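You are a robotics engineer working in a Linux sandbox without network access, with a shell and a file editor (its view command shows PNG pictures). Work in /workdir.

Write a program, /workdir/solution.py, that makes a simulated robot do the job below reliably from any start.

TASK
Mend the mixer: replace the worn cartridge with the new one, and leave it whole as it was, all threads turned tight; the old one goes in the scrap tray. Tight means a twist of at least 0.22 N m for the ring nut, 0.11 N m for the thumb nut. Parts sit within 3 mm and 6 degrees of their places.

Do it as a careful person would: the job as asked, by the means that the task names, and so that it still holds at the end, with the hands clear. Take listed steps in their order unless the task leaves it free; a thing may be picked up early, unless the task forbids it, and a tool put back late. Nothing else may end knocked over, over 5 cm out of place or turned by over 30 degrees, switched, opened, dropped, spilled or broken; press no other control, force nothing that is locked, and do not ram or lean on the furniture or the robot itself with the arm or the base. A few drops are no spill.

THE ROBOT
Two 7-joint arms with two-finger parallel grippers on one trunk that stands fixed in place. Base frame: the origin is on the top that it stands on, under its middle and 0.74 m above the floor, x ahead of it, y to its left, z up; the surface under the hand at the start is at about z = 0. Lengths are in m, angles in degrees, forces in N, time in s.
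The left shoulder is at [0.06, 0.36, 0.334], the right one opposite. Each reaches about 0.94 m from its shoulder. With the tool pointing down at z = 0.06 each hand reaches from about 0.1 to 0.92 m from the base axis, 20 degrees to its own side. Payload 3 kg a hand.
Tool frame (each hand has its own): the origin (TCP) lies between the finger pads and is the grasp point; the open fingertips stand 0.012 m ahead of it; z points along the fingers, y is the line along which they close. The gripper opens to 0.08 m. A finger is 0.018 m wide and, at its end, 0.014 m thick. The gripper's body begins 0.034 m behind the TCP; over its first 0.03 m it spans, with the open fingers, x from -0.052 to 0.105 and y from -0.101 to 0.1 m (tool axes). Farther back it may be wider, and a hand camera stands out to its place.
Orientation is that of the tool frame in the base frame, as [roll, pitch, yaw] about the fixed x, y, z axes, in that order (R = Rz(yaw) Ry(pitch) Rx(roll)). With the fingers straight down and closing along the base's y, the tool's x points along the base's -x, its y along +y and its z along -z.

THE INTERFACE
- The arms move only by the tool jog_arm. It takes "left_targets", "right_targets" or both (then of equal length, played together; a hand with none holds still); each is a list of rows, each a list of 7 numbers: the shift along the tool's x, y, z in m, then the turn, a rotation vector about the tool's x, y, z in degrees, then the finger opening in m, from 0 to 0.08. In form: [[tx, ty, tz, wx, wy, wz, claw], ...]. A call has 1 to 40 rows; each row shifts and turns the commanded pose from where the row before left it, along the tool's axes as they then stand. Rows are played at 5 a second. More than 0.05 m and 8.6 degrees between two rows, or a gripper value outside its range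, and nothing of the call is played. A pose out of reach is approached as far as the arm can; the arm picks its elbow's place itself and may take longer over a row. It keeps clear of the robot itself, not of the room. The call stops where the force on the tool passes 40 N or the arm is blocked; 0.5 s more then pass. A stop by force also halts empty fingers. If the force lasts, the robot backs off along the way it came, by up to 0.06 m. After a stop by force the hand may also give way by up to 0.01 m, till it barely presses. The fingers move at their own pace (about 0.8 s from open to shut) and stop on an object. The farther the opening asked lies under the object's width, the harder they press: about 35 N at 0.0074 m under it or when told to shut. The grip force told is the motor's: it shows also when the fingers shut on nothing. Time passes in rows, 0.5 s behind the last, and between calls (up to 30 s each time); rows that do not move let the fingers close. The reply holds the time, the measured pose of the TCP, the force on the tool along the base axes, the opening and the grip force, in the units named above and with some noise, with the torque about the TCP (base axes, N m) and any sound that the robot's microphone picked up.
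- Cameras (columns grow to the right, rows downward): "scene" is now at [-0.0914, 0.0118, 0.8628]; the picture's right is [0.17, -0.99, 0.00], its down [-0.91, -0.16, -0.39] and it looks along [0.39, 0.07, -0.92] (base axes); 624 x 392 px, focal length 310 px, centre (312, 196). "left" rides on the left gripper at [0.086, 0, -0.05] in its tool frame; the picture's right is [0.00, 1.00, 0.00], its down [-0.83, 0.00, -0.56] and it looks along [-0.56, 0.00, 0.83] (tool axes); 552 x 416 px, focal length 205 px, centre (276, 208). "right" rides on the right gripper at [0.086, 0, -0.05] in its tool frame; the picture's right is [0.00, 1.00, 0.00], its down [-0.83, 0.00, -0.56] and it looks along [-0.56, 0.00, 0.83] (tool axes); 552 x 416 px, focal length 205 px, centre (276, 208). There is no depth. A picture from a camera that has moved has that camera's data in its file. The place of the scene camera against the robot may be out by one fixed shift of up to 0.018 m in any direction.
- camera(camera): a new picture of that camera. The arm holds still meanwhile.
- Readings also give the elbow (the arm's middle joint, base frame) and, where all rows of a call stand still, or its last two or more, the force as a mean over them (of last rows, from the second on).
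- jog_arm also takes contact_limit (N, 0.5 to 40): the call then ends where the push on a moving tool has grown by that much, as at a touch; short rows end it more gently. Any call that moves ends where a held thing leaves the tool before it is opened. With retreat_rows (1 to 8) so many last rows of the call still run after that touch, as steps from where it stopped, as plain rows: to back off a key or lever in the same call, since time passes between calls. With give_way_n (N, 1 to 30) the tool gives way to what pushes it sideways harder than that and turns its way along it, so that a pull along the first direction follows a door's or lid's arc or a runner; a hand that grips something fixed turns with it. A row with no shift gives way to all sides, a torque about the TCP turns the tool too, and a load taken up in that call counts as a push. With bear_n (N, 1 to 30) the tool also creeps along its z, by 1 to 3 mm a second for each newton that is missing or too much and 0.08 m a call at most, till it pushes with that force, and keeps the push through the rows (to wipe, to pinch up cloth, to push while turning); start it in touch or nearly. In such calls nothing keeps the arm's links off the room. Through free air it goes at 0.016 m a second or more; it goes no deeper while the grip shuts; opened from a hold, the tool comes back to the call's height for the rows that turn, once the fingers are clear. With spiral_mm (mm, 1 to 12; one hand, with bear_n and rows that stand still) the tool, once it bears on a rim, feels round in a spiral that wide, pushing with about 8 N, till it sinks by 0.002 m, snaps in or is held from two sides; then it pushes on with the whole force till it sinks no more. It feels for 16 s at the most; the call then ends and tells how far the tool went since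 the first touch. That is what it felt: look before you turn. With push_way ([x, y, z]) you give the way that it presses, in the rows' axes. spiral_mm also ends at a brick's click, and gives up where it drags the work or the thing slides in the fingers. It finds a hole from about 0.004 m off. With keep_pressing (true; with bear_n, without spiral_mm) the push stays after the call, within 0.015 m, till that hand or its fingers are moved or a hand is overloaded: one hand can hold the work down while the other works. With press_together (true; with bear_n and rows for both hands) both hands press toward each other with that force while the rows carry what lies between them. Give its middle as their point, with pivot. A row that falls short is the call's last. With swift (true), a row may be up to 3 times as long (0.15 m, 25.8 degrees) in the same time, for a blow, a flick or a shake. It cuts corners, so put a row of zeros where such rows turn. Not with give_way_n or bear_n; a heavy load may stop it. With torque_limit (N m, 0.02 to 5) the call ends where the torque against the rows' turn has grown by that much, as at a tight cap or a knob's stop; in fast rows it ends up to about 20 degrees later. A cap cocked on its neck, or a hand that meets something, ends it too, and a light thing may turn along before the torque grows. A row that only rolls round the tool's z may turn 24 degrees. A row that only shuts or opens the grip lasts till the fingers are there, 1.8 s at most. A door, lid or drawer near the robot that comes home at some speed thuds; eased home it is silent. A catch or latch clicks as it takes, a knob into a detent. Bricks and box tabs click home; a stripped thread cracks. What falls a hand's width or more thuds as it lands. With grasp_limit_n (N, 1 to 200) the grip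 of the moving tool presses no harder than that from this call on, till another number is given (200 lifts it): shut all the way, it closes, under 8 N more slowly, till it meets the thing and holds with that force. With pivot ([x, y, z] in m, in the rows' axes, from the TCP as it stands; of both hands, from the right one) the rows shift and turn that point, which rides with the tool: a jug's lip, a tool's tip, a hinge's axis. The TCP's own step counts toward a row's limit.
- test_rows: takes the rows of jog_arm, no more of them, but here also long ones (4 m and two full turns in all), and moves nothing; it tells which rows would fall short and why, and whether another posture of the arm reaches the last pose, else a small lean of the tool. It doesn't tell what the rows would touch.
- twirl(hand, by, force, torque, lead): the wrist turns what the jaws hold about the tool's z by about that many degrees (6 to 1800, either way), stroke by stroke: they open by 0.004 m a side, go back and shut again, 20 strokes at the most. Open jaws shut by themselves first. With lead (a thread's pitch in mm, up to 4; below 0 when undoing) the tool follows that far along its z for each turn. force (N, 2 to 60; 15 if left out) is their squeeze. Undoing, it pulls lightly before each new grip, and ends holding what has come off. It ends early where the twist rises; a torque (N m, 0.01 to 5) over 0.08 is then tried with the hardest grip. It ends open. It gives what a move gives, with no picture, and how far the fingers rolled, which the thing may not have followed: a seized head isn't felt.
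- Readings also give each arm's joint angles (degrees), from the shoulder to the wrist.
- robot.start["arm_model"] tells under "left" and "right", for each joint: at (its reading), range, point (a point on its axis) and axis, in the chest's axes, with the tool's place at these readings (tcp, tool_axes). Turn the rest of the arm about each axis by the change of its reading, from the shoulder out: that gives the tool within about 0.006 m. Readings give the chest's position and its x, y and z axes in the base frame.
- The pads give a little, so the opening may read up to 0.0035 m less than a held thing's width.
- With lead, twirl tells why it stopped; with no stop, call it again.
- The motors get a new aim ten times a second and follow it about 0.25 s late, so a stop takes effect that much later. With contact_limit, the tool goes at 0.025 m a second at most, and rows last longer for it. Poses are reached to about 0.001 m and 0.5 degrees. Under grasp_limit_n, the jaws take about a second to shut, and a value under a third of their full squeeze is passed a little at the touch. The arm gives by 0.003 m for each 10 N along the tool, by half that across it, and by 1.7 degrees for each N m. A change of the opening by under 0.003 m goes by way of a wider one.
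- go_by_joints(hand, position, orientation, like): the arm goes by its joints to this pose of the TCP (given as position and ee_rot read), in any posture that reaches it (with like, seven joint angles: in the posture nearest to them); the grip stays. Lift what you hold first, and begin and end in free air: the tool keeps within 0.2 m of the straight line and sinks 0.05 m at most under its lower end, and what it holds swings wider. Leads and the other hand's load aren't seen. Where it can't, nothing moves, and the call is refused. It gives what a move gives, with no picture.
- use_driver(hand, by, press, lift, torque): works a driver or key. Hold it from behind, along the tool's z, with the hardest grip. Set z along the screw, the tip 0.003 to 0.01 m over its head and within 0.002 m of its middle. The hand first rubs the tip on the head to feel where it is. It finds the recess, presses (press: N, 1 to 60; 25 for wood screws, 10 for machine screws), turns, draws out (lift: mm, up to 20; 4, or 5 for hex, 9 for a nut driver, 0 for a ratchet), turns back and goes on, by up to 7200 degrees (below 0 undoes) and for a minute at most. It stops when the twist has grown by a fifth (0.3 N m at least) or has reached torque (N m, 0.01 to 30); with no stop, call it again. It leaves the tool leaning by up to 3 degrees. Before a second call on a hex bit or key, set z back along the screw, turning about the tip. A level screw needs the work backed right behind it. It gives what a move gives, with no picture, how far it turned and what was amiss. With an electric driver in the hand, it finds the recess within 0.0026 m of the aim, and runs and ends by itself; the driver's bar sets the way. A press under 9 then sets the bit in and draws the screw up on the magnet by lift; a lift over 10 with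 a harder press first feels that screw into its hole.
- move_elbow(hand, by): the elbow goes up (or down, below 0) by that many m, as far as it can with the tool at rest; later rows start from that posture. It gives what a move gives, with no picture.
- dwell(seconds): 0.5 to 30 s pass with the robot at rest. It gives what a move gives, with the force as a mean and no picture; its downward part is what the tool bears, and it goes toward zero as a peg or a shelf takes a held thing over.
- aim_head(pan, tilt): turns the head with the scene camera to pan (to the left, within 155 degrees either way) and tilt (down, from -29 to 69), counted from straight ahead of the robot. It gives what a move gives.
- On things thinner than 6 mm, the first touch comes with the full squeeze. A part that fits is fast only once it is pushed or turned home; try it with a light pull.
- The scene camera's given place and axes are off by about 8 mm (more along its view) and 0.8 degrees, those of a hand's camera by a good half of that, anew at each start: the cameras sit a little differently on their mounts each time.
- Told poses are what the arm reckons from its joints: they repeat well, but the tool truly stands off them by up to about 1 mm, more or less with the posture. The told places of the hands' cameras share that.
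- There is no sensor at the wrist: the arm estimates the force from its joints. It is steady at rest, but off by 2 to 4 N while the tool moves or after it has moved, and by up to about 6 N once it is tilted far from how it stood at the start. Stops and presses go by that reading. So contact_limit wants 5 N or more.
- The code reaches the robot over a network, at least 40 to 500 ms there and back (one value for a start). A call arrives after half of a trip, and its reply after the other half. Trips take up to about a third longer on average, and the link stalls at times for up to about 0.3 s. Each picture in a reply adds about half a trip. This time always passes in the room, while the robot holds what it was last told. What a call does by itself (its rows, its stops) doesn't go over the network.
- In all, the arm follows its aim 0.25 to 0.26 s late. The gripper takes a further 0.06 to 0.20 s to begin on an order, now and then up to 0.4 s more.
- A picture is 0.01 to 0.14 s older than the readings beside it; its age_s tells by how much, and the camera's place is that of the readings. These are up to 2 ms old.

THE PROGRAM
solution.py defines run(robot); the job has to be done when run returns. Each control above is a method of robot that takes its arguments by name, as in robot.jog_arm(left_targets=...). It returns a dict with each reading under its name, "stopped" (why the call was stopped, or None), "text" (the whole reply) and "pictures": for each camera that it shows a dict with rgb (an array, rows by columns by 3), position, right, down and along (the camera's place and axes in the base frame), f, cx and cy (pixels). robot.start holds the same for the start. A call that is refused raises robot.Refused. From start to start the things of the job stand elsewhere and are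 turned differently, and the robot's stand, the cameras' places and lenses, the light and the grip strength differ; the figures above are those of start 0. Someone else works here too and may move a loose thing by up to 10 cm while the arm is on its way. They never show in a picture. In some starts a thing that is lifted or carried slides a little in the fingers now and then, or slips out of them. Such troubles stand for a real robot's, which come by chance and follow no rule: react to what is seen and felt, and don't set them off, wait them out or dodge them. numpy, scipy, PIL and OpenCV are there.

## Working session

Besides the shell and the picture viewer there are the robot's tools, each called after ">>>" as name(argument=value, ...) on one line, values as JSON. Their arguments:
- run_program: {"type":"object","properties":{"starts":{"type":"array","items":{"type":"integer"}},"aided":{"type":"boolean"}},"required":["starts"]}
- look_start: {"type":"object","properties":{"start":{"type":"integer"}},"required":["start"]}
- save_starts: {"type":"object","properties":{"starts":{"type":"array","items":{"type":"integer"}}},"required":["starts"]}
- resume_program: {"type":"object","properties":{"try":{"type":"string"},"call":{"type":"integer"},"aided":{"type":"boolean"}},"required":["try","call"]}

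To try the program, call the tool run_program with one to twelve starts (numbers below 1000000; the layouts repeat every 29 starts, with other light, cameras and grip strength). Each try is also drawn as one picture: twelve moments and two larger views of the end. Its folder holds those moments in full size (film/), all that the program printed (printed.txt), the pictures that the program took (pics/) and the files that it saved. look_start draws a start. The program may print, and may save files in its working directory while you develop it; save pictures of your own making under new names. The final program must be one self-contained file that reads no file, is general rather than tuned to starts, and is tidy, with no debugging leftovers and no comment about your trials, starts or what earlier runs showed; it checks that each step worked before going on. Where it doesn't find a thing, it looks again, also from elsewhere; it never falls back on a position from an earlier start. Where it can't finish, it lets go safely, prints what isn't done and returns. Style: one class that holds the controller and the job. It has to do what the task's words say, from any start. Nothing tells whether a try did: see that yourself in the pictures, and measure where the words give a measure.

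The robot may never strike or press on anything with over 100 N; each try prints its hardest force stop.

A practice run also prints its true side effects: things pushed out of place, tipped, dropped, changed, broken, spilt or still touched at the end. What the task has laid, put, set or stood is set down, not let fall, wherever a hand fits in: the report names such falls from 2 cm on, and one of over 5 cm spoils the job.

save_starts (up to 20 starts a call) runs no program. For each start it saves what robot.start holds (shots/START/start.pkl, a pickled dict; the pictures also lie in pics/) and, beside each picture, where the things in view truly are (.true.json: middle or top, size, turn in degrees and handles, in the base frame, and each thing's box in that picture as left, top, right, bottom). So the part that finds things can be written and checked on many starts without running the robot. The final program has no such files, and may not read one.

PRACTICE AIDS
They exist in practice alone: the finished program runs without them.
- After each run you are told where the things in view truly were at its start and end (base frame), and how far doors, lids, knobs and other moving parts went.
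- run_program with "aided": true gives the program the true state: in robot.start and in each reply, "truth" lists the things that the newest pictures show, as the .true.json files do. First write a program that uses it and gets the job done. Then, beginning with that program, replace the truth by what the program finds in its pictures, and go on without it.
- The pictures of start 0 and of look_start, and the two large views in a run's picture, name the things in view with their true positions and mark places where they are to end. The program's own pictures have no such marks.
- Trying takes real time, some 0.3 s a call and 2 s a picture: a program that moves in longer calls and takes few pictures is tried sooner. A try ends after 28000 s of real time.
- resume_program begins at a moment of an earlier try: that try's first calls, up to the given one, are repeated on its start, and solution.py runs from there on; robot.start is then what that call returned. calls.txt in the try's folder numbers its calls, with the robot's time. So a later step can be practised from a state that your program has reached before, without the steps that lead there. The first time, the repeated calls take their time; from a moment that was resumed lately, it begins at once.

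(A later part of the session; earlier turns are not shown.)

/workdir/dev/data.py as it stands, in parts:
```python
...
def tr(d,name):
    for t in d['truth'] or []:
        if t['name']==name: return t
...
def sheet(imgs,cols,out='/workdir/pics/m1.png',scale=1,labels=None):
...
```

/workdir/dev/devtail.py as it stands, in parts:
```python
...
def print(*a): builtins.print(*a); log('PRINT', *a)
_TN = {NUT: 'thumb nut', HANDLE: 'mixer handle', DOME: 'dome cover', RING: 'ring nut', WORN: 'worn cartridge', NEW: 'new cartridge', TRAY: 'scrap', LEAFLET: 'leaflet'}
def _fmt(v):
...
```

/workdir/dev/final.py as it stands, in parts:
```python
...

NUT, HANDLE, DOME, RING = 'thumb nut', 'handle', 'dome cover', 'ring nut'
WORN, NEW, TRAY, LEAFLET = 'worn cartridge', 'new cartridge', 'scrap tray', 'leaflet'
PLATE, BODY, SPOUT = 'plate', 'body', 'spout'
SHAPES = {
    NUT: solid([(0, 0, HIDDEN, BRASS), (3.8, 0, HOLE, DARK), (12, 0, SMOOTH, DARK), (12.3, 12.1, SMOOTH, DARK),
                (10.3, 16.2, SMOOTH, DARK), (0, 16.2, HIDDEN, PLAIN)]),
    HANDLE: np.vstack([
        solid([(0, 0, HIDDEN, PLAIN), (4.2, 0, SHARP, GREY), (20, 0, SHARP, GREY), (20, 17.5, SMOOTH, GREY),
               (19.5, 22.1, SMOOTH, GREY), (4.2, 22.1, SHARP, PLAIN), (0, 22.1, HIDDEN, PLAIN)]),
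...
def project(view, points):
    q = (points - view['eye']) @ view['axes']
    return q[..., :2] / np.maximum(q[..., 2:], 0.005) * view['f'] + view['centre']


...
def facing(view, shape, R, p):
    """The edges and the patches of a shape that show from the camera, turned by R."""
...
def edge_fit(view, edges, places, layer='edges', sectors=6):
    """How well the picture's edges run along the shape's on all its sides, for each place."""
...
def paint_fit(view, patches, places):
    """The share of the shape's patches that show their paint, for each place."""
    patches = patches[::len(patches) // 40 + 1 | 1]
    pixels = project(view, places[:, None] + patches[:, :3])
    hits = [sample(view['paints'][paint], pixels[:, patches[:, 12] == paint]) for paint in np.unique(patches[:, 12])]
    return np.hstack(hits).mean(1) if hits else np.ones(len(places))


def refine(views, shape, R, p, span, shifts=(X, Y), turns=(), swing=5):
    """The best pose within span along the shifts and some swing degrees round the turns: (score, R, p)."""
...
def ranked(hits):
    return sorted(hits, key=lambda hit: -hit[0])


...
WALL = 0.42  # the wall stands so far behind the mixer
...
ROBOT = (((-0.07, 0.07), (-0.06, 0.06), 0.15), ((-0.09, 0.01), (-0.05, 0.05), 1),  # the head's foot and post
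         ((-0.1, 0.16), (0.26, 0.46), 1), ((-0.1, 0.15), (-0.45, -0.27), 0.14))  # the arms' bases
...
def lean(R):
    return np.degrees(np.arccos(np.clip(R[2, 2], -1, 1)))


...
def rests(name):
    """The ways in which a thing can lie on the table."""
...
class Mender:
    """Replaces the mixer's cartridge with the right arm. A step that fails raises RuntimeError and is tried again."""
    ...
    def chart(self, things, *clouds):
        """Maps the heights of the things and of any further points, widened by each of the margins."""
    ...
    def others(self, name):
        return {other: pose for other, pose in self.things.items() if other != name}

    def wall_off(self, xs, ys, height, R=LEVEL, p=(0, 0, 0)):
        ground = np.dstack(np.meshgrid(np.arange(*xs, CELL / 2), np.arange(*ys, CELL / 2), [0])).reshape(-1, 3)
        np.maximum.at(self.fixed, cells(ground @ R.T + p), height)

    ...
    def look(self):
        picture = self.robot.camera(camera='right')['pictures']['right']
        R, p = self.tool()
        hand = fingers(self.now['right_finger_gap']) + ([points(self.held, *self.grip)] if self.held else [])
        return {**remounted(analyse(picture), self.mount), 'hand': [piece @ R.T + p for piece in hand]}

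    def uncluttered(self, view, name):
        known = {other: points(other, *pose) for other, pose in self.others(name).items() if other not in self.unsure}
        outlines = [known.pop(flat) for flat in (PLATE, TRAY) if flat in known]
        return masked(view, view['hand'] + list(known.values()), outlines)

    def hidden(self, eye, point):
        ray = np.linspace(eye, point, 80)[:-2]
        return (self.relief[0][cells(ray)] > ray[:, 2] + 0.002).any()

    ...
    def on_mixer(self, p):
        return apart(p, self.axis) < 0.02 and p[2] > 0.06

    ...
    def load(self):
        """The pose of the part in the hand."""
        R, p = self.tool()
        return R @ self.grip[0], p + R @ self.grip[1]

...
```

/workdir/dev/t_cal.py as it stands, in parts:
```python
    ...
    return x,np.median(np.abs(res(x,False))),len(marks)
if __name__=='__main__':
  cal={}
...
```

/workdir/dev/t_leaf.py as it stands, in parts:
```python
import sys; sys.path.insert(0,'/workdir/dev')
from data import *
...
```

View /workdir/pics/m1.png

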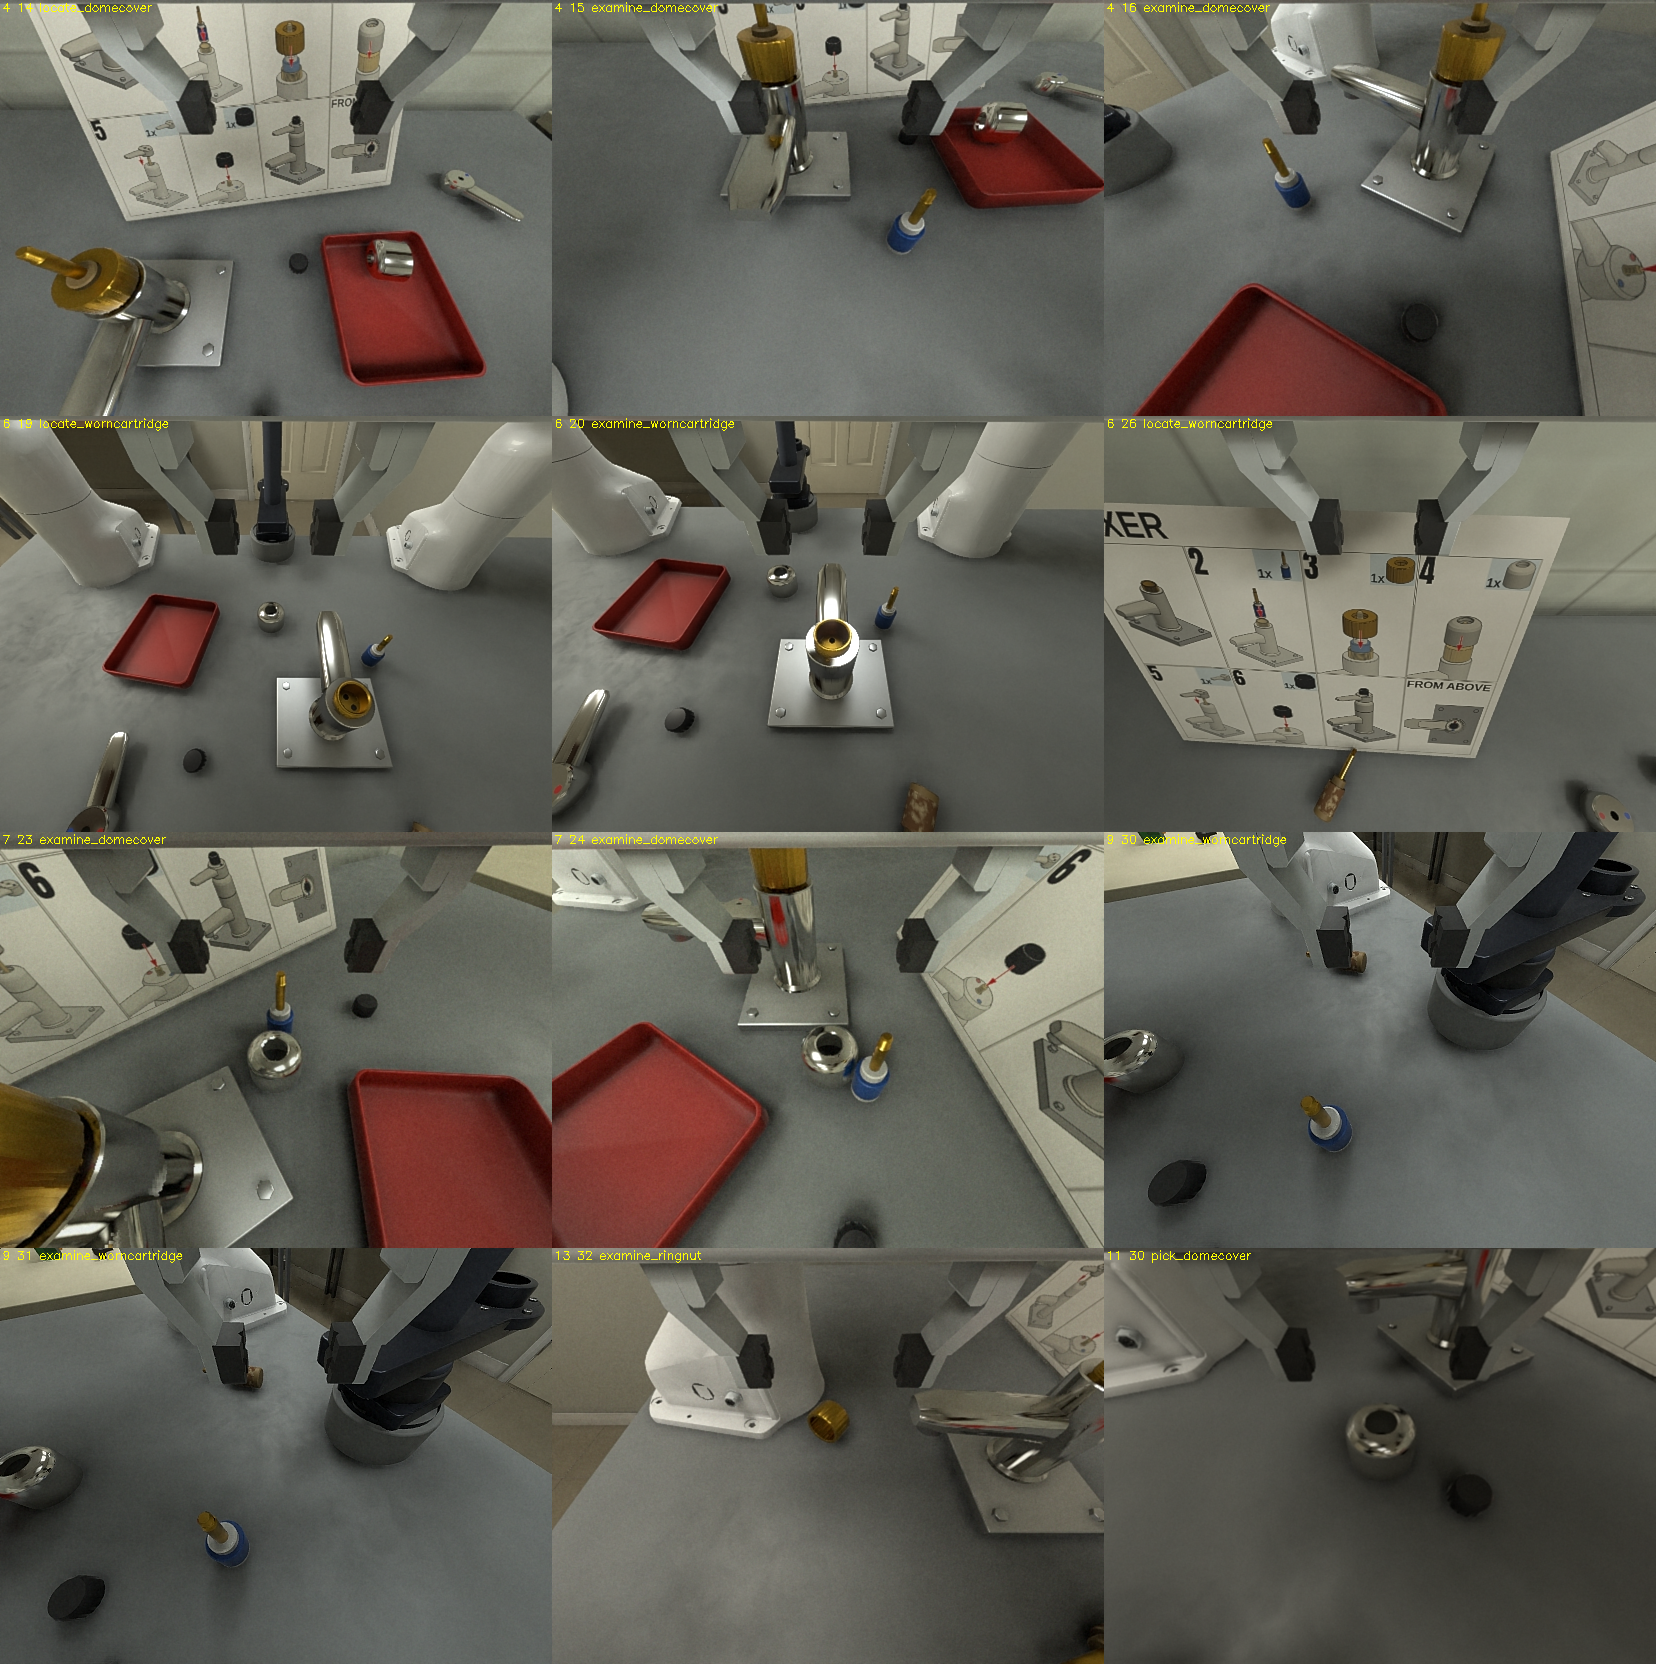

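```bash
cd /workdir/dev; cat > t_drop.py <<'E'
import sys; sys.path.insert(0,'/workdir/dev')
from data import *
import final as F
from final import *
from multiprocessing import Pool
cv2.setNumThreads(1)
TN = {NUT: 'thumb nut', HANDLE: 'mixer handle', DOME: 'dome cover', RING: 'ring nut', WORN: 'worn cartridge', NEW: 'new cartridge'}
LAB={k.replace(' ',''):k for k in TN}
class Rb: start={}
def setup(d):
    j=Mender(Rb); j.now=d['read']
    for k,v in d['state'].items(): setattr(j,k,v)
    j.walls() if hasattr(j,'walls') else [[j.wall_off(*a) for a in ROBOT], j.wall_off((0.045, 0.3), (-0.22, 0.22), 0.27, *j.things[LEAFLET]), j.wall_off((j.axis[0] + WALL, 1), (-0.8, 0.8), 1)]
    class C:
        @staticmethod
        def camera(camera): return {'pictures':{'right':d}}
    j.robot=C
    return j, j.look()
def cen(name,R,p): return p+R@((SHAPES[name][:,:3].min(0)+SHAPES[name][:,:3].max(0))/2)
def truepose(name,t,view):
    c=np.array(t['centre']); hits=[]
    for R in rests(name):
        if name!=HANDLE and abs(lean(R)-t['tilt'])>30: continue
        p=c-cen(name,R,np.zeros(3)); hits.append((edge_fit(view,facing(view,SHAPES[name],R,p)[0],p[None],'blurred')[0],R,p))
    return ranked(refine([view],SHAPES[name],R,p,0.002,LEVEL,LEVEL) for _,R,p in ranked(hits)[:3])[0] if hits else None
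def one(f):
    d=load(f); name=LAB.get(d['label'].split('_')[1])
    if not name or d['held']: return
    j,view=setup(d); t=tr(d,TN[name])
    if not t or j.on_mixer(np.array(t['centre'])): return
    if name not in j.unsure: return
    h=truepose(name,t,view)
    if h is None: return
    s,R,p=h; un=j.uncluttered(view,name); E,Pa=facing(view,SHAPES[name],R,p); c=np.array(t['centre'])
    j.chart(j.others(name))
    return '%s %-9s tilt %3d d=%.2f px %s hid %d edge %.2f masked %.2f paint %.2f -> %.2f'%(f[23:].split('_')[0]+' '+d['label'][:3],name[:9],t['tilt'],np.linalg.norm(c-view['eye']),project(view,c).round(),j.hidden(view['eye'],c),edge_fit(view,E,p[None])[0],edge_fit(un,E,p[None])[0],paint_fit(view,Pa,p[None])[0],s)
if __name__=='__main__':
    fs=sorted(glob.glob('/workdir/runs/037_*/v*_locate*')+glob.glob('/workdir/runs/037_*/v*_examine*'))
    fs=[f for f in fs if int(os.path.basename(f)[1:4])<42]
    with Pool(2) as P: out=[x for x in P.map(one,fs) if x]
    for x in sorted(out,key=lambda x:(x.split()[2],x)): print(x)
E
python t_drop.py
```

```text
1/v032 loc dome cove tilt   0 d=0.28 px [256. 159.] hid 0 edge 0.55 masked 0.55 paint 0.99 -> 0.54
1/v033 exa dome cove tilt   0 d=0.17 px [278. 199.] hid 0 edge 0.59 masked 0.59 paint 0.98 -> 0.58
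1/v034 exa dome cove tilt   0 d=0.20 px [280. 184.] hid 0 edge 0.54 masked 0.54 paint 0.97 -> 0.52
11/v031 loc dome cove tilt   0 d=0.32 px [484.  40.] hid 0 edge 0.64 masked 0.64 paint 0.98 -> 0.63
11/v032 exa dome cove tilt   0 d=0.35 px [ 569. -158.] hid 0 edge -0.00 masked -0.00 paint 0.00 -> -0.00
11/v033 exa dome cove tilt   0 d=0.45 px [319. 295.] hid 0 edge 0.49 masked 0.49 paint 1.00 -> 0.49
11/v034 exa dome cove tilt   0 d=0.41 px [ 79. 219.] hid 0 edge 0.46 masked 0.46 paint 0.97 -> 0.45
17/v030 loc dome cove tilt   0 d=0.28 px [341. 146.] hid 0 edge 0.55 masked 0.55 paint 0.99 -> 0.54
17/v031 exa dome cove tilt   0 d=0.17 px [278. 195.] hid 0 edge 0.57 masked 0.57 paint 0.99 -> 0.56
17/v032 exa dome cove tilt   0 d=0.16 px [275. 194.] hid 0 edge 0.56 masked 0.56 paint 0.99 -> 0.55
22/v015 loc dome cove tilt  90 d=0.34 px [240. 237.] hid 0 edge 0.45 masked 0.14 paint 0.94 -> 0.42
22/v016 exa dome cove tilt  90 d=0.30 px [286. 304.] hid 0 edge 0.42 masked 0.13 paint 0.86 -> 0.36
22/v017 exa dome cove tilt  90 d=0.22 px [186.  62.] hid 0 edge 0.63 masked 0.51 paint 0.92 -> 0.58
22/v018 exa dome cove tilt  90 d=0.22 px [398. 242.] hid 0 edge 0.39 masked 0.36 paint 0.88 -> 0.34
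22/v019 loc dome cove tilt  90 d=0.30 px [330.   9.] hid 0 edge 0.22 masked 0.22 paint 0.45 -> 0.10
22/v020 exa dome cove tilt  90 d=0.22 px [-83.   3.] hid 0 edge 0.05 masked 0.05 paint 0.06 -> 0.00
22/v021 exa dome cove tilt  90 d=0.26 px [522. 213.] hid 0 edge 0.46 masked 0.18 paint 0.74 -> 0.34
22/v022 exa dome cove tilt  90 d=0.31 px [186. 316.] hid 0 edge 0.17 masked 0.00 paint 0.82 -> 0.14
22/v023 loc dome cove tilt  90 d=0.35 px [322. 150.] hid 0 edge 0.33 masked 0.33 paint 0.97 -> 0.32
22/v024 exa dome cove tilt  90 d=0.17 px [257. 179.] hid 0 edge 0.39 masked 0.40 paint 0.97 -> 0.38
22/v025 exa dome cove tilt  90 d=0.21 px [289. 171.] hid 0 edge 0.31 masked 0.24 paint 0.92 -> 0.29
22/v026 exa dome cove tilt  90 d=0.25 px [267. 170.] hid 0 edge 0.54 masked 0.54 paint 0.96 -> 0.52
4/v014 loc dome cove tilt  90 d=0.29 px [164. 156.] hid 0 edge 0.43 masked 0.43 paint 0.40 -> 0.17
4/v015 exa dome cove tilt  90 d=0.35 px [106. 294.] hid 0 edge 0.30 masked 0.26 paint 0.67 -> 0.20
4/v016 exa dome cove tilt  90 d=0.17 px [ 341. -149.] hid 0 edge -0.00 masked -0.00 paint 0.00 -> -0.00
4/v017 exa dome cove tilt  90 d=0.32 px [471. 195.] hid 0 edge 0.48 masked 0.45 paint 0.43 -> 0.21
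4/v018 loc dome cove tilt  90 d=0.32 px [367. 148.] hid 0 edge 0.37 masked 0.37 paint 0.59 -> 0.22
4/v019 exa dome cove tilt  90 d=0.32 px [494. 170.] hid 0 edge 0.55 masked 0.55 paint 0.40 -> 0.22
4/v020 exa dome cove tilt  90 d=0.40 px [339. 268.] hid 0 edge 0.40 masked 0.27 paint 0.52 -> 0.21
4/v021 exa dome cove tilt  90 d=0.32 px [40. 26.] hid 0 edge 0.32 masked 0.32 paint 0.49 -> 0.16
4/v022 loc dome cove tilt  90 d=0.38 px [155. 132.] hid 0 edge 0.48 masked 0.48 paint 0.44 -> 0.21
4/v023 exa dome cove tilt  90 d=0.20 px [127. 209.] hid 0 edge 0.54 masked 0.47 paint 0.38 -> 0.20
4/v024 exa dome cove tilt  90 d=0.14 px [376.  54.] hid 0 edge 0.34 masked 0.34 paint 0.59 -> 0.20
4/v025 exa dome cove tilt  90 d=0.22 px [376. 257.] hid 0 edge 0.51 masked 0.42 paint 0.41 -> 0.21
4/v026 loc dome cove tilt  90 d=0.42 px [  88. -135.] hid 0 edge -0.00 masked -0.00 paint 0.00 -> -0.00
4/v027 loc dome cove tilt  90 d=0.34 px [350. 119.] hid 0 edge 0.57 masked 0.57 paint 0.52 -> 0.30
4/v028 exa dome cove tilt  90 d=0.17 px [334. 220.] hid 0 edge 0.57 masked 0.48 paint 0.54 -> 0.31
4/v029 exa dome cove tilt  90 d=0.19 px [232. 244.] hid 0 edge 0.55 masked 0.55 paint 0.54 -> 0.30
4/v030 exa dome cove tilt  90 d=0.15 px [213. 165.] hid 0 edge 0.53 masked 0.53 paint 0.62 -> 0.33
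4/v031 loc dome cove tilt  90 d=0.50 px [194. 254.] hid 0 edge 0.31 masked 0.28 paint 0.55 -> 0.17
7/v013 loc dome cove tilt   0 d=0.26 px [291. 147.] hid 0 edge 0.53 masked 0.51 paint 0.97 -> 0.52
7/v014 exa dome cove tilt   0 d=0.18 px [275. 189.] hid 0 edge 0.55 masked 0.36 paint 0.99 -> 0.55
7/v015 exa dome cove tilt   0 d=0.17 px [274. 191.] hid 0 edge 0.53 masked 0.44 paint 0.85 -> 0.45
7/v016 exa dome cove tilt   0 d=0.23 px [274. 166.] hid 0 edge 0.55 masked 0.52 paint 0.78 -> 0.42
7/v017 loc dome cove tilt   0 d=0.31 px [260. 149.] hid 0 edge 0.41 masked 0.40 paint 0.80 -> 0.32
7/v018 exa dome cove tilt   0 d=0.25 px [349. 171.] hid 0 edge 0.55 masked 0.52 paint 0.86 -> 0.47
7/v019 exa dome cove tilt   0 d=0.24 px [196. 158.] hid 0 edge 0.60 masked 0.38 paint 0.98 -> 0.59
7/v020 exa dome cove tilt   0 d=0.17 px [339. 187.] hid 0 edge 0.48 masked 0.41 paint 0.71 -> 0.34
7/v021 loc dome cove tilt   0 d=0.42 px [318. 216.] hid 0 edge 0.46 masked 0.36 paint 0.95 -> 0.44
7/v022 loc dome cove tilt   0 d=0.38 px [375. 140.] hid 0 edge 0.56 masked 0.51 paint 0.95 -> 0.53
7/v023 exa dome cove tilt   0 d=0.18 px [276. 188.] hid 0 edge 0.55 masked 0.36 paint 0.99 -> 0.54
7/v024 exa dome cove tilt   0 d=0.17 px [275. 192.] hid 0 edge 0.53 masked 0.44 paint 0.85 -> 0.45
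7/v025 exa dome cove tilt   0 d=0.23 px [274. 166.] hid 0 edge 0.46 masked 0.45 paint 0.87 -> 0.40
7/v026 loc dome cove tilt   0 d=0.39 px [151. -72.] hid 0 edge -0.00 masked -0.00 paint 0.00 -> -0.00
7/v027 loc dome cove tilt   0 d=0.39 px [441. -81.] hid 0 edge -0.00 masked -0.00 paint 0.00 -> -0.00
7/v028 loc dome cove tilt   0 d=0.51 px [221. 262.] hid 0 edge 0.45 masked 0.14 paint 0.95 -> 0.43
7/v029 loc dome cove tilt   0 d=0.39 px [ 676. -168.] hid 0 edge -0.00 masked -0.00 paint 0.00 -> -0.00
1/v012 loc handle    tilt 178 d=0.27 px [216.  79.] hid 0 edge 0.51 masked 0.51 paint 0.87 -> 0.45
1/v013 exa handle    tilt 178 d=0.17 px [276. 180.] hid 0 edge 0.54 masked 0.54 paint 1.00 -> 0.54
1/v014 exa handle    tilt 178 d=0.18 px [295. 200.] hid 0 edge 0.50 masked 0.50 paint 0.97 -> 0.49
1/v041 loc handle    tilt  90 d=0.30 px [232. 190.] hid 0 edge 0.31 masked 0.31 paint 0.97 -> 0.30
10/v011 loc handle    tilt   0 d=0.26 px [333.  26.] hid 0 edge 0.32 masked 0.32 paint 0.86 -> 0.28
10/v012 exa handle    tilt   0 d=0.18 px [280. 156.] hid 0 edge 0.57 masked 0.57 paint 0.95 -> 0.54
10/v013 exa handle    tilt   0 d=0.22 px [299. 259.] hid 0 edge 0.47 masked 0.47 paint 0.98 -> 0.46
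11/v011 loc handle    tilt   0 d=0.28 px [322. 165.] hid 0 edge 0.55 masked 0.55 paint 0.97 -> 0.54
11/v012 exa handle    tilt   0 d=0.21 px [279. 168.] hid 0 edge 0.56 masked 0.56 paint 0.97 -> 0.54
11/v013 exa handle    tilt   0 d=0.28 px [275. 157.] hid 0 edge 0.58 masked 0.58 paint 0.98 -> 0.57
14/v037 loc handle    tilt 178 d=0.28 px [302. 138.] hid 0 edge 0.43 masked 0.43 paint 1.00 -> 0.43
14/v038 exa handle    tilt 178 d=0.18 px [292. 190.] hid 0 edge 0.52 masked 0.52 paint 1.00 -> 0.52
14/v039 exa handle    tilt 178 d=0.18 px [287. 197.] hid 0 edge 0.45 masked 0.45 paint 1.00 -> 0.45
17/v011 loc handle    tilt   1 d=0.27 px [196. 102.] hid 0 edge 0.52 masked 0.48 paint 0.85 -> 0.44
17/v012 exa handle    tilt   1 d=0.16 px [401.  73.] hid 0 edge 0.49 masked 0.42 paint 0.93 -> 0.45
17/v013 exa handle    tilt   1 d=0.24 px [308. 273.] hid 0 edge 0.43 masked 0.36 paint 0.94 -> 0.40
17/v014 exa handle    tilt   1 d=0.21 px [163. 224.] hid 0 edge 0.47 masked 0.45 paint 0.93 -> 0.43
17/v015 loc handle    tilt   1 d=0.34 px [334. 172.] hid 0 edge 0.44 masked 0.37 paint 0.97 -> 0.43
17/v016 exa handle    tilt   1 d=0.20 px [234. 230.] hid 0 edge 0.52 masked 0.43 paint 0.88 -> 0.46
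17/v017 exa handle    tilt   1 d=0.15 px [300. 115.] hid 0 edge 0.47 masked 0.41 paint 0.88 -> 0.41
17/v018 exa handle    tilt   1 d=0.20 px [322. 229.] hid 0 edge 0.47 masked 0.39 paint 0.99 -> 0.46
17/v019 loc handle    tilt   1 d=0.36 px [194. 114.] hid 0 edge 0.54 masked 0.47 paint 0.87 -> 0.47
17/v020 exa handle    tilt   1 d=0.17 px [441. -15.] hid 0 edge 0.19 masked 0.17 paint 0.60 -> 0.11
17/v021 exa handle    tilt   1 d=0.27 px [329. 287.] hid 0 edge 0.40 masked 0.21 paint 0.94 -> 0.37
17/v022 exa handle    tilt   1 d=0.24 px [145. 246.] hid 0 edge 0.43 masked 0.41 paint 0.89 -> 0.38
17/v023 loc handle    tilt   1 d=0.40 px [ 127. -187.] hid 0 edge -0.00 masked -0.00 paint 0.00 -> -0.00
17/v024 exa handle    tilt   1 d=0.29 px [  2246. -11544.] hid 0 edge -0.00 masked -0.00 paint 0.00 -> -0.00
17/v025 exa handle    tilt   1 d=0.33 px [ 2324. -1775.] hid 0 edge -0.00 masked -0.00 paint 0.00 -> -0.00
17/v026 exa handle    tilt   1 d=0.33 px [ 2270. -1694.] hid 0 edge -0.00 masked -0.00 paint 0.00 -> -0.00
17/v027 loc handle    tilt   1 d=0.38 px [389.  97.] hid 0 edge 0.46 masked 0.39 paint 0.95 -> 0.44
17/v028 exa handle    tilt   1 d=0.17 px [296. 201.] hid 0 edge 0.52 masked 0.46 paint 0.97 -> 0.51
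17/v029 exa handle    tilt   1 d=0.17 px [257. 201.] hid 0 edge 0.50 masked 0.45 paint 0.92 -> 0.46
22/v011 loc handle    tilt 178 d=0.29 px [201. 152.] hid 0 edge 0.42 masked 0.38 paint 1.00 -> 0.41
22/v012 exa handle    tilt 178 d=0.19 px [264. 178.] hid 0 edge 0.44 masked 0.42 paint 1.00 -> 0.44
22/v013 exa handle    tilt 178 d=0.21 px [283. 171.] hid 0 edge 0.44 masked 0.37 paint 0.87 -> 0.38
22/v014 exa handle    tilt 178 d=0.20 px [265. 182.] hid 0 edge 0.45 masked 0.43 paint 0.99 -> 0.44
10/v024 loc new cartr tilt  90 d=0.25 px [244. 121.] hid 0 edge 0.49 masked 0.44 paint 0.72 -> 0.35
10/v025 exa new cartr tilt  90 d=0.21 px [277. 170.] hid 0 edge 0.47 masked 0.41 paint 0.76 -> 0.36
10/v026 exa new cartr tilt  90 d=0.21 px [281. 174.] hid 0 edge 0.45 masked 0.37 paint 0.78 -> 0.35
2/v032 loc new cartr tilt  90 d=0.25 px [242.  66.] hid 0 edge 0.63 masked 0.58 paint 0.86 -> 0.54
2/v033 exa new cartr tilt  90 d=0.19 px [276. 184.] hid 0 edge 0.58 masked 0.55 paint 0.83 -> 0.48
2/v034 exa new cartr tilt  90 d=0.19 px [274. 186.] hid 0 edge 0.52 masked 0.45 paint 0.68 -> 0.36
22/v036 loc new cartr tilt  90 d=0.27 px [294. 132.] hid 0 edge 0.51 masked 0.39 paint 0.70 -> 0.36
22/v037 exa new cartr tilt  90 d=0.19 px [276. 178.] hid 0 edge 0.52 masked 0.43 paint 0.76 -> 0.39
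22/v038 exa new cartr tilt  90 d=0.21 px [275. 176.] hid 0 edge 0.50 masked 0.45 paint 0.87 -> 0.44
13/v028 loc ring nut  tilt  89 d=0.40 px [251. 240.] hid 1 edge 0.39 masked 0.37 paint 0.59 -> 0.23
13/v031 loc ring nut  tilt  89 d=0.39 px [379. 148.] hid 1 edge 0.64 masked 0.64 paint 0.72 -> 0.46
13/v032 exa ring nut  tilt  89 d=0.23 px [275. 241.] hid 1 edge 0.62 masked 0.62 paint 0.89 -> 0.55
13/v033 exa ring nut  tilt  89 d=0.23 px [276. 241.] hid 1 edge 0.63 masked 0.63 paint 0.82 -> 0.52
14/v016 loc ring nut  tilt   0 d=0.28 px [259. 157.] hid 0 edge 0.74 masked 0.74 paint 0.83 -> 0.61
14/v017 exa ring nut  tilt   0 d=0.24 px [282. 161.] hid 0 edge 0.77 masked 0.77 paint 0.83 -> 0.64
14/v018 exa ring nut  tilt   0 d=0.21 px [282. 241.] hid 0 edge 0.79 masked 0.79 paint 0.83 -> 0.65
22/v027 loc ring nut  tilt  90 d=0.28 px [139.  32.] hid 0 edge 0.65 masked 0.65 paint 0.81 -> 0.53
22/v028 exa ring nut  tilt  90 d=0.17 px [270. 199.] hid 0 edge 0.73 masked 0.73 paint 0.80 -> 0.59
22/v029 exa ring nut  tilt  90 d=0.16 px [270. 199.] hid 0 edge 0.76 masked 0.76 paint 0.83 -> 0.63
1/v009 loc thumb nut tilt   0 d=0.28 px [280. 158.] hid 0 edge 0.75 masked 0.75 paint 0.87 -> 0.66
1/v010 exa thumb nut tilt   0 d=0.18 px [279. 192.] hid 0 edge 0.79 masked 0.79 paint 0.99 -> 0.79
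1/v011 exa thumb nut tilt   0 d=0.24 px [279. 166.] hid 0 edge 0.74 masked 0.74 paint 0.72 -> 0.53
9/v009 loc thumb nut tilt   0 d=0.26 px [256. 133.] hid 0 edge 0.74 masked 0.74 paint 0.56 -> 0.42
9/v010 exa thumb nut tilt   0 d=0.22 px [271. 157.] hid 0 edge 0.73 masked 0.73 paint 0.63 -> 0.46
9/v011 exa thumb nut tilt   0 d=0.23 px [272. 157.] hid 0 edge 0.81 masked 0.81 paint 1.00 -> 0.81
10/v019 loc worn cart tilt  90 d=0.28 px [363. 141.] hid 0 edge 0.43 masked 0.43 paint 0.77 -> 0.33
10/v020 exa worn cart tilt  90 d=0.17 px [279. 197.] hid 0 edge 0.49 masked 0.48 paint 0.95 -> 0.46
10/v021 exa worn cart tilt  90 d=0.17 px [279. 198.] hid 0 edge 0.45 masked 0.44 paint 0.89 -> 0.40
13/v018 loc worn cart tilt  90 d=0.27 px [223. 133.] hid 0 edge 0.45 masked 0.45 paint 0.82 -> 0.37
13/v019 exa worn cart tilt  90 d=0.18 px [272. 188.] hid 0 edge 0.46 masked 0.46 paint 0.87 -> 0.40
13/v020 exa worn cart tilt  90 d=0.17 px [273. 197.] hid 0 edge 0.39 masked 0.35 paint 0.76 -> 0.30
14/v020 loc worn cart tilt  90 d=0.34 px [391. 187.] hid 0 edge 0.42 masked 0.31 paint 0.85 -> 0.36
14/v021 exa worn cart tilt  90 d=0.23 px [282. 166.] hid 0 edge 0.46 masked 0.39 paint 0.87 -> 0.40
14/v022 exa worn cart tilt  90 d=0.23 px [281. 227.] hid 0 edge 0.36 masked 0.28 paint 0.89 -> 0.32
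22/v031 loc worn cart tilt   0 d=0.24 px [308. 147.] hid 0 edge 0.49 masked 0.49 paint 0.91 -> 0.44
22/v032 exa worn cart tilt   0 d=0.14 px [274. 215.] hid 0 edge 0.49 masked 0.47 paint 0.92 -> 0.45
22/v033 exa worn cart tilt   0 d=0.15 px [274. 216.] hid 0 edge 0.46 masked 0.42 paint 0.85 -> 0.39
6/v018 loc worn cart tilt  90 d=0.39 px [358. 252.] hid 0 edge 0.39 masked 0.06 paint 0.85 -> 0.33
6/v019 loc worn cart tilt  90 d=0.34 px [127. -51.] hid 0 edge 0.05 masked 0.05 paint 0.21 -> 0.01
6/v020 exa worn cart tilt  90 d=0.26 px [189. -13.] hid 0 edge 0.13 masked 0.11 paint 0.34 -> 0.04
6/v021 exa worn cart tilt  90 d=0.33 px [367. 211.] hid 0 edge 0.45 masked 0.12 paint 0.88 -> 0.40
6/v022 exa worn cart tilt  90 d=0.32 px [177. 204.] hid 0 edge 0.37 masked 0.08 paint 0.84 -> 0.31
6/v023 loc worn cart tilt  90 d=0.35 px [339. 100.] hid 0 edge 0.40 masked 0.10 paint 0.86 -> 0.35
6/v024 loc worn cart tilt  90 d=0.52 px [454. 199.] hid 0 edge 0.34 masked 0.10 paint 0.84 -> 0.29
6/v025 loc worn cart tilt  90 d=0.59 px [294. 287.] hid 0 edge 0.35 masked 0.05 paint 0.66 -> 0.23
6/v026 loc worn cart tilt  90 d=0.34 px [316.  52.] hid 0 edge 0.38 masked 0.12 paint 0.75 -> 0.28
6/v028 loc worn cart tilt  90 d=0.49 px [544.  55.] hid 0 edge 0.22 masked 0.02 paint 0.36 -> 0.08
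6/v029 loc worn cart tilt  90 d=0.45 px [191. 218.] hid 0 edge 0.35 masked 0.09 paint 0.78 -> 0.27
6/v030 loc worn cart tilt  90 d=0.35 px [322. 235.] hid 0 edge 0.42 masked 0.10 paint 0.87 -> 0.37
6/v031 loc worn cart tilt  90 d=0.31 px [208.   6.] hid 0 edge 0.21 masked 0.08 paint 0.60 -> 0.13
6/v032 loc worn cart tilt  90 d=0.35 px [340.  99.] hid 0 edge 0.38 masked 0.10 paint 0.87 -> 0.33
6/v033 loc worn cart tilt  90 d=0.34 px [316.  52.] hid 0 edge 0.37 masked 0.12 paint 0.75 -> 0.28
6/v034 loc worn cart tilt  90 d=0.59 px [294. 287.] hid 0 edge 0.36 masked 0.05 paint 0.68 -> 0.24
6/v035 loc worn cart tilt  90 d=0.52 px [455. 198.] hid 0 edge 0.35 masked 0.10 paint 0.76 -> 0.27
6/v036 loc worn cart tilt  90 d=0.45 px [192. 218.] hid 0 edge 0.34 masked 0.09 paint 0.74 -> 0.25
6/v037 loc worn cart tilt  90 d=0.49 px [544.  54.] hid 0 edge 0.21 masked 0.02 paint 0.50 -> 0.10
6/v039 loc worn cart tilt  90 d=0.40 px [241. 197.] hid 0 edge 0.36 masked 0.10 paint 0.84 -> 0.30
6/v040 loc worn cart tilt  90 d=0.33 px [366. 207.] hid 0 edge 0.44 masked 0.11 paint 0.86 -> 0.38
6/v041 loc worn cart tilt  90 d=0.32 px [165.  69.] hid 0 edge 0.40 masked 0.08 paint 0.92 -> 0.37
9/v020 loc worn cart tilt  90 d=0.49 px [376. 261.] hid 0 edge 0.34 masked 0.34 paint 0.71 -> 0.24
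9/v024 exa worn cart tilt  90 d=0.50 px [249. 310.] hid 0 edge 0.39 masked 0.39 paint 0.68 -> 0.26
9/v025 loc worn cart tilt  90 d=0.42 px [101. 114.] hid 0 edge 0.43 masked 0.43 paint 0.88 -> 0.38
9/v029 loc worn cart tilt  90 d=0.42 px [269. 219.] hid 0 edge 0.38 masked 0.38 paint 0.63 -> 0.24
9/v030 exa worn cart tilt  90 d=0.29 px [320. 288.] hid 0 edge 0.14 masked 0.07 paint 0.20 -> 0.03
9/v031 exa worn cart tilt  90 d=0.29 px [319. 289.] hid 0 edge 0.17 masked 0.09 paint 0.40 -> 0.07
9/v032 exa worn cart tilt  90 d=0.29 px [320. 288.] hid 0 edge 0.16 masked 0.07 paint 0.16 -> 0.03
9/v034 loc worn cart tilt  90 d=0.35 px [310. 242.] hid 0 edge 0.40 masked 0.40 paint 0.79 -> 0.32
9/v035 exa worn cart tilt  90 d=0.29 px [318. 288.] hid 0 edge 0.18 masked 0.10 paint 0.43 -> 0.08
9/v036 exa worn cart tilt  90 d=0.29 px [320. 289.] hid 0 edge 0.17 masked 0.08 paint 0.43 -> 0.07
9/v037 exa worn cart tilt  90 d=0.29 px [320. 289.] hid 0 edge 0.15 masked 0.09 paint 0.43 -> 0.07
9/v038 loc worn cart tilt  90 d=0.37 px [351. 200.] hid 0 edge 0.38 masked 0.38 paint 0.76 -> 0.29
9/v039 loc worn cart tilt  90 d=0.42 px [269. 220.] hid 0 edge 0.37 masked 0.37 paint 0.61 -> 0.23
9/v040 loc worn cart tilt  90 d=0.42 px [102. 114.] hid 0 edge 0.43 masked 0.43 paint 0.90 -> 0.39
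```

```bash
cd /workdir/runs; sed -n '22,62p' 037_start2/log.txt | sed -E 's/F=\[[^]]*\]//' | cut -c1-200; echo; grep -E 'pick|grips|set_down t|examine ->|Trouble|spots' 037_start14/log.txt | sed -n '30,62p' | cut -c1-200
```

```text
    > twirl {'by': -840, 'force': 30, 'lead': -1.0} t=178.7 [  0.3219   0.2295   0.1856 289.5007   0.2   ]  gap=0.0244 -350.0   it has come off its thread and is still held
    = take_off -> None  cpu 0.1
  set_down t=182.7
    = spots 0 -> [866: [  0.39    -0.03     0.0155 210.       0.    ] [  0.39    -0.03     0.0155 180.       0.    ]]  cpu 0.6
DROP thumb nut row 0 of 21
PRINT DROP thumb nut
    > dwell {'seconds': 2} t=188.3 [  0.3404   0.159    0.2187 268.2      0.3   ]  gap=0.0    
PRINT Trouble: the thumb nut slipped out of the fingers.
remove thumb nut t=189.6
  locate thumb nut t=189.6
    picture 9 at [  0.341   0.16    0.22  239.901   0.1  ]
    = candidates thumb nut view [0.3405 0.1589 0.0179] 0.1600 -> [13: (0.31 lean 5 [0.3216 0.2301 0.1683]) (0.12 lean 90 [0.3648 0.2037 0.0246])]  cpu 0.7
    examine thumb nut lean 5 [0.3216 0.2301 0.1683] t=193.8
      picture 10 at [  0.321   0.23    0.223 240.401   0.1  ]
      = candidates thumb nut view [0.321  0.23   0.1761] 0.0300 -> [13: (0.24 lean 0 [0.3209 0.2299 0.1685]) (0.03 lean 90 [0.3564 0.2402 0.0123])]  cpu 0.2
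      picture 11 at [ 0.321  0.23   0.224 -0.4    0.1  ]
      = candidates thumb nut view [0.321  0.23   0.1761] 0.0300 -> [2: (0.64 lean 5 [0.322  0.23   0.1674]) (-0.00 lean 90 [0.3482 0.2394 0.0246])]  cpu 0.1
      = examine -> True ERR [-1.2 -0.5 -0.8] tilt 0/1 cpu 1.2
    = locate -> None ERR [-1.2 -0.5 -0.8] tilt 0/1 cpu 2.2
  take_off thumb nut t=207.6
    > jog_arm {'contact_limit': 8} t=215.8 [ 0.3212  0.2297  0.1826 -0.2003 -0.1   ]  gap=0.0441    
    = feel_down 0.1826 8 -> -0.0000  cpu 0.0
    > twirl {'by': -840, 'force': 30, 'lead': -1.0} t=290.7 [  0.3217   0.2303   0.1869 116.7998   0.1   ]  gap=0.0379 -840.0   
    > twirl {'by': -840, 'force': 30, 'lead': -1.0} t=364.8 [  0.3216   0.2296   0.1892 233.0972   0.4   ]  gap=0.0379 -840.0   
    > twirl {'by': -840, 'force': 30, 'lead': -1.0} t=435.3 [  0.3219   0.2295   0.1875 278.5956   0.5   ]  gap=0.0377 -771.0   
    > twirl {'by': -840, 'force': 30, 'lead': -1.0} t=505.1 [  0.3225   0.2285   0.1866 286.5      0.9   ]  gap=0.0379 -731.0   
PRINT Trouble: the thumb nut does not come off its thread.
remove thumb nut t=507.8
  locate thumb nut t=507.8
    picture 12 at [  0.321   0.23    0.223 240.1    -0.   ]
    = candidates thumb nut view [0.3208 0.2295 0.186 ] 0.1600 -> [13: (0.25 lean 2 [0.321  0.2297 0.1684]) (0.16 lean 90 [0.363  0.292  0.0246])]  cpu 0.8
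    examine thumb nut lean 2 [0.321  0.2297 0.1684] t=512.9
      picture 13 at [  0.321   0.231   0.224 240.1    -0.1  ]
      = candidates thumb nut view [0.3212 0.2299 0.1763] 0.0300 -> [13: (0.24 lean 1 [0.3211 0.2301 0.1685]) (0.03 lean 90 [0.3563 0.2411 0.0123])]  cpu 0.2
      picture 14 at [0.321 0.23  0.223 0.1   0.3  ]
      = candidates thumb nut view [0.3212 0.2299 0.1763] 0.0300 -> [2: (0.64 lean 4 [0.3219 0.2298 0.1677]) (0.00 lean 90 [0.349  0.191  0.0246])]  cpu 0.1
      = examine -> True ERR [-0.9 -0.2 -0.8] tilt 0/0 cpu 1.1
    = locate -> None ERR [-0.9 -0.2 -0.8] tilt 0/0 cpu 2.1
  take_off thumb nut t=528.3
    > jog_arm {'contact_limit': 8} t=536.6 [0.3205 0.2294 0.1829 0.1    0.2   ]  gap=0.0449    
    = feel_down 0.1826 8 -> 0.0003  cpu 0.0

    = grips handle -> [2: [2: [  0.2661   0.0147   0.0157 124.6296   0.    ] 0] [2: [  0.267    0.0134   0.0159 124.6296 -15.    ] -15]]  cpu 0.0
    = pick -> 0  cpu 0.3
    = spots 0 -> [375: [  0.27    -0.03     0.0237 120.       0.    ] [  0.27    -0.03     0.0237 180.       0.    ]]  cpu 0.7
        = examine -> True ERR [ 2.7  0.5 -2.4] tilt 178/177 cpu 3.7
  pick handle t=798.8
    = grips handle -> [3: [2: [  0.2687  -0.025    0.0148 116.2455   0.    ] 0] [2: [  0.2694  -0.0264   0.0159 116.2455 -15.    ] -15]]  cpu 0.0
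    = pick -> 0  cpu 0.3
    = spots 0 -> [342: [  0.27    -0.03     0.0205 120.       0.    ] [  0.27    -0.03     0.0205 180.       0.    ]]  cpu 0.6
        = examine -> True ERR [ 3.   1.3 -2.6] tilt 178/176 cpu 3.7
  pick handle t=854.7
    = grips handle -> [3: [2: [  0.2707  -0.0288   0.0143 117.5032   0.    ] 0] [2: [  0.2714  -0.0302   0.0159 117.5032 -15.    ] -15]]  cpu 0.0
    = pick -> 0  cpu 0.3
    = spots 0 -> [342: [  0.27    -0.03     0.0203 120.       0.    ] [  0.27    -0.03     0.0203 180.       0.    ]]  cpu 0.6
        = examine -> True ERR [ 2.9  0.1 -3.1] tilt 178/177 cpu 3.6
  pick handle t=909.8
    = grips handle -> [3: [2: [  0.2706  -0.03     0.0142 117.6091   0.    ] 0] [2: [  0.2713  -0.0314   0.0159 117.6091 -15.    ] -15]]  cpu 0.0
    = pick -> 0  cpu 0.2
    = spots 0 -> [341: [  0.27    -0.03     0.0211 120.       0.    ] [  0.27    -0.03     0.0211 180.       0.    ]]  cpu 0.6
        = examine -> True ERR [ 0.5  0.8 -0. ] tilt 178/178 cpu 3.5
  pick handle t=961.3
    = grips handle -> [3: [2: [  0.2687  -0.0285   0.0155 120.4329   0.    ] 0] [2: [  0.2694  -0.0298   0.0159 120.4329 -15.    ] -15]]  cpu 0.0
    = pick -> 0  cpu 0.3
    = spots 0 -> [344: [  0.27    -0.03     0.0165 120.       0.    ] [  0.27    -0.03     0.0165 180.       0.    ]]  cpu 0.6
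        = examine -> True ERR [-0.1  0.5  0.3] tilt 178/176 cpu 3.5
PRINT Trouble: the handle does not stay upright.
  pick handle t=1018.6
    = grips handle -> [3: [2: [  0.2717  -0.0268   0.0152 116.8662   0.    ] 0] [2: [  0.2724  -0.0281   0.0159 116.8662 -15.    ] -15]]  cpu 0.0
    = pick -> 0  cpu 0.2
    = spots 0 -> [346: [  0.27   -0.03    0.017 120.      0.   ] [  0.27   -0.03    0.017 180.      0.   ]]  cpu 0.6
        = examine -> True ERR [-0.1  0.9 -0.6] tilt 178/178 cpu 3.6
  pick handle t=1073.7
    = grips handle -> [3: [2: [  0.2706  -0.0306   0.0153 119.6062   0.    ] 0] [2: [  0.2714  -0.032    0.0159 119.6062 -15.    ] -15]]  cpu 0.0
    = pick -> 0  cpu 0.3
```

```bash
cd /workdir/runs; sed -n '63,70p' 037_start2/log.txt | sed -E 's/F=\[[^]]*\]//' | cut -c1-200; grep -n twirl 037_start2/calls.txt | head; grep -E 'DROP' 037_*/log.txt | grep row | sed 's/.log.txt//' | paste - - -
```

```text
    > twirl {'by': -840, 'force': 30, 'lead': -1.0} t=599.1 [  0.3219   0.23     0.1927 288.4      0.    ]  gap=0.0239 -831.0   it has come off its thread and is still held
    = take_off -> None  cpu 0.1
  set_down t=602.9
    = spots 0 -> [866: [  0.39    -0.03     0.0154 210.       0.    ] [  0.39    -0.03     0.0154 180.       0.    ]]  cpu 0.6
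    picture 15 at [  0.39  -0.03   0.06 209.7   -0.4 ]
    = refresh view -> False  cpu 0.7
    > jog_arm {'contact_limit': 5} t=614.8 [  0.3907  -0.0301   0.0195 209.7     -0.4   ]  gap=0.0238  TRUE rel [ -0.7   0.1 -10.5] tilt 1 yaw 125.0  stopped in row 5 (right hand): TOUCH
    > jog_arm {'contact_limit': 5} t=615.9 [  0.3908  -0.0301   0.0195 209.7     -0.4   ]  gap=0.0238  TRUE rel [ -0.8   0.1 -10.5] tilt 1 yaw 125.0  stopped in row 2 (right hand): TOUCH
42:42 154.7 s twirl
44:44 178.7 s twirl
73:73 290.7 s twirl
75:75 364.8 s twirl
77:77 435.3 s twirl
79:79 505.1 s twirl
107:107 599.1 s twirl
181:181 775.4 s twirl
183:183 799.8 s twirl
037_start1:DROP thumb nut row 31 of 35	037_start1:DROP handle row 1 of 16	037_start1:DROP dome cover row 3 of 20
037_start10:DROP handle row 4 of 20	037_start10:DROP worn cartridge row 14 of 19	037_start10:DROP new cartridge row 11 of 15
037_start11:DROP handle row 17 of 26	037_start11:DROP dome cover row 3 of 19	037_start13:DROP worn cartridge row 2 of 17
037_start13:DROP ring nut row 23 of 28	037_start14:DROP ring nut row 18 of 25	037_start14:DROP worn cartridge row 13 of 17
037_start14:DROP handle row 3 of 16	037_start14:DROP thumb nut row 12 of 17	037_start17:DROP handle row 7 of 19
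037_start17:DROP dome cover row 14 of 19	037_start2:DROP thumb nut row 0 of 21	037_start2:DROP worn cartridge row 1 of 18
037_start2:DROP new cartridge row 9 of 16	037_start22:DROP handle row 7 of 17	037_start22:DROP dome cover row 3 of 17
037_start22:DROP ring nut row 7 of 16	037_start22:DROP worn cartridge row 11 of 15	037_start22:DROP new cartridge row 5 of 15
037_start4:DROP dome cover row 6 of 31	037_start6:DROP worn cartridge row 2 of 18	037_start7:DROP dome cover row 7 of 26
037_start9:DROP thumb nut row 14 of 25	037_start9:DROP worn cartridge row 2 of 17	
```

```bash
cd /workdir/dev; cat > t_tmp.py <<'E'
from t_drop import *
D=((0.0,0,0.05,0.04),(-0.05,0,0.055,0.13),(0.06,0.36,0.075,0.14),(0.06,-0.36,0.075,0.14),(-0.03,0.36,0.11,0.02),(-0.03,-0.36,0.11,0.02))
ims=[]
for r,k in ((13,32),(9,30),(6,19),(11,31)):
    d=load(glob.glob(f'/workdir/runs/037_start{r}/v{k:03d}*')[0]); j,v=setup(d)
    im=cv2.resize(np.clip(d['rgb']*(110/np.median(d['rgb'])),0,255).astype(np.uint8),None,fx=1.5,fy=1.5)
    for x,y,rad,h in D:
        t=np.linspace(0,6.283,60)
        for z,c in ((0,(0,255,0)),(h,(255,0,0))):
            P=np.c_[x+rad*np.cos(t),y+rad*np.sin(t),0*t+z]
            if ((P-v['eye'])@v['axes'][:,2]).min()>0.02: cv2.polylines(im,[(project(v,P)*1.5).astype(np.int32)],False,c,1)
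    ims.append(im[::-1,::-1])
sheet(ims,2)
E
python t_tmp.py
```

```text
(no output)
```

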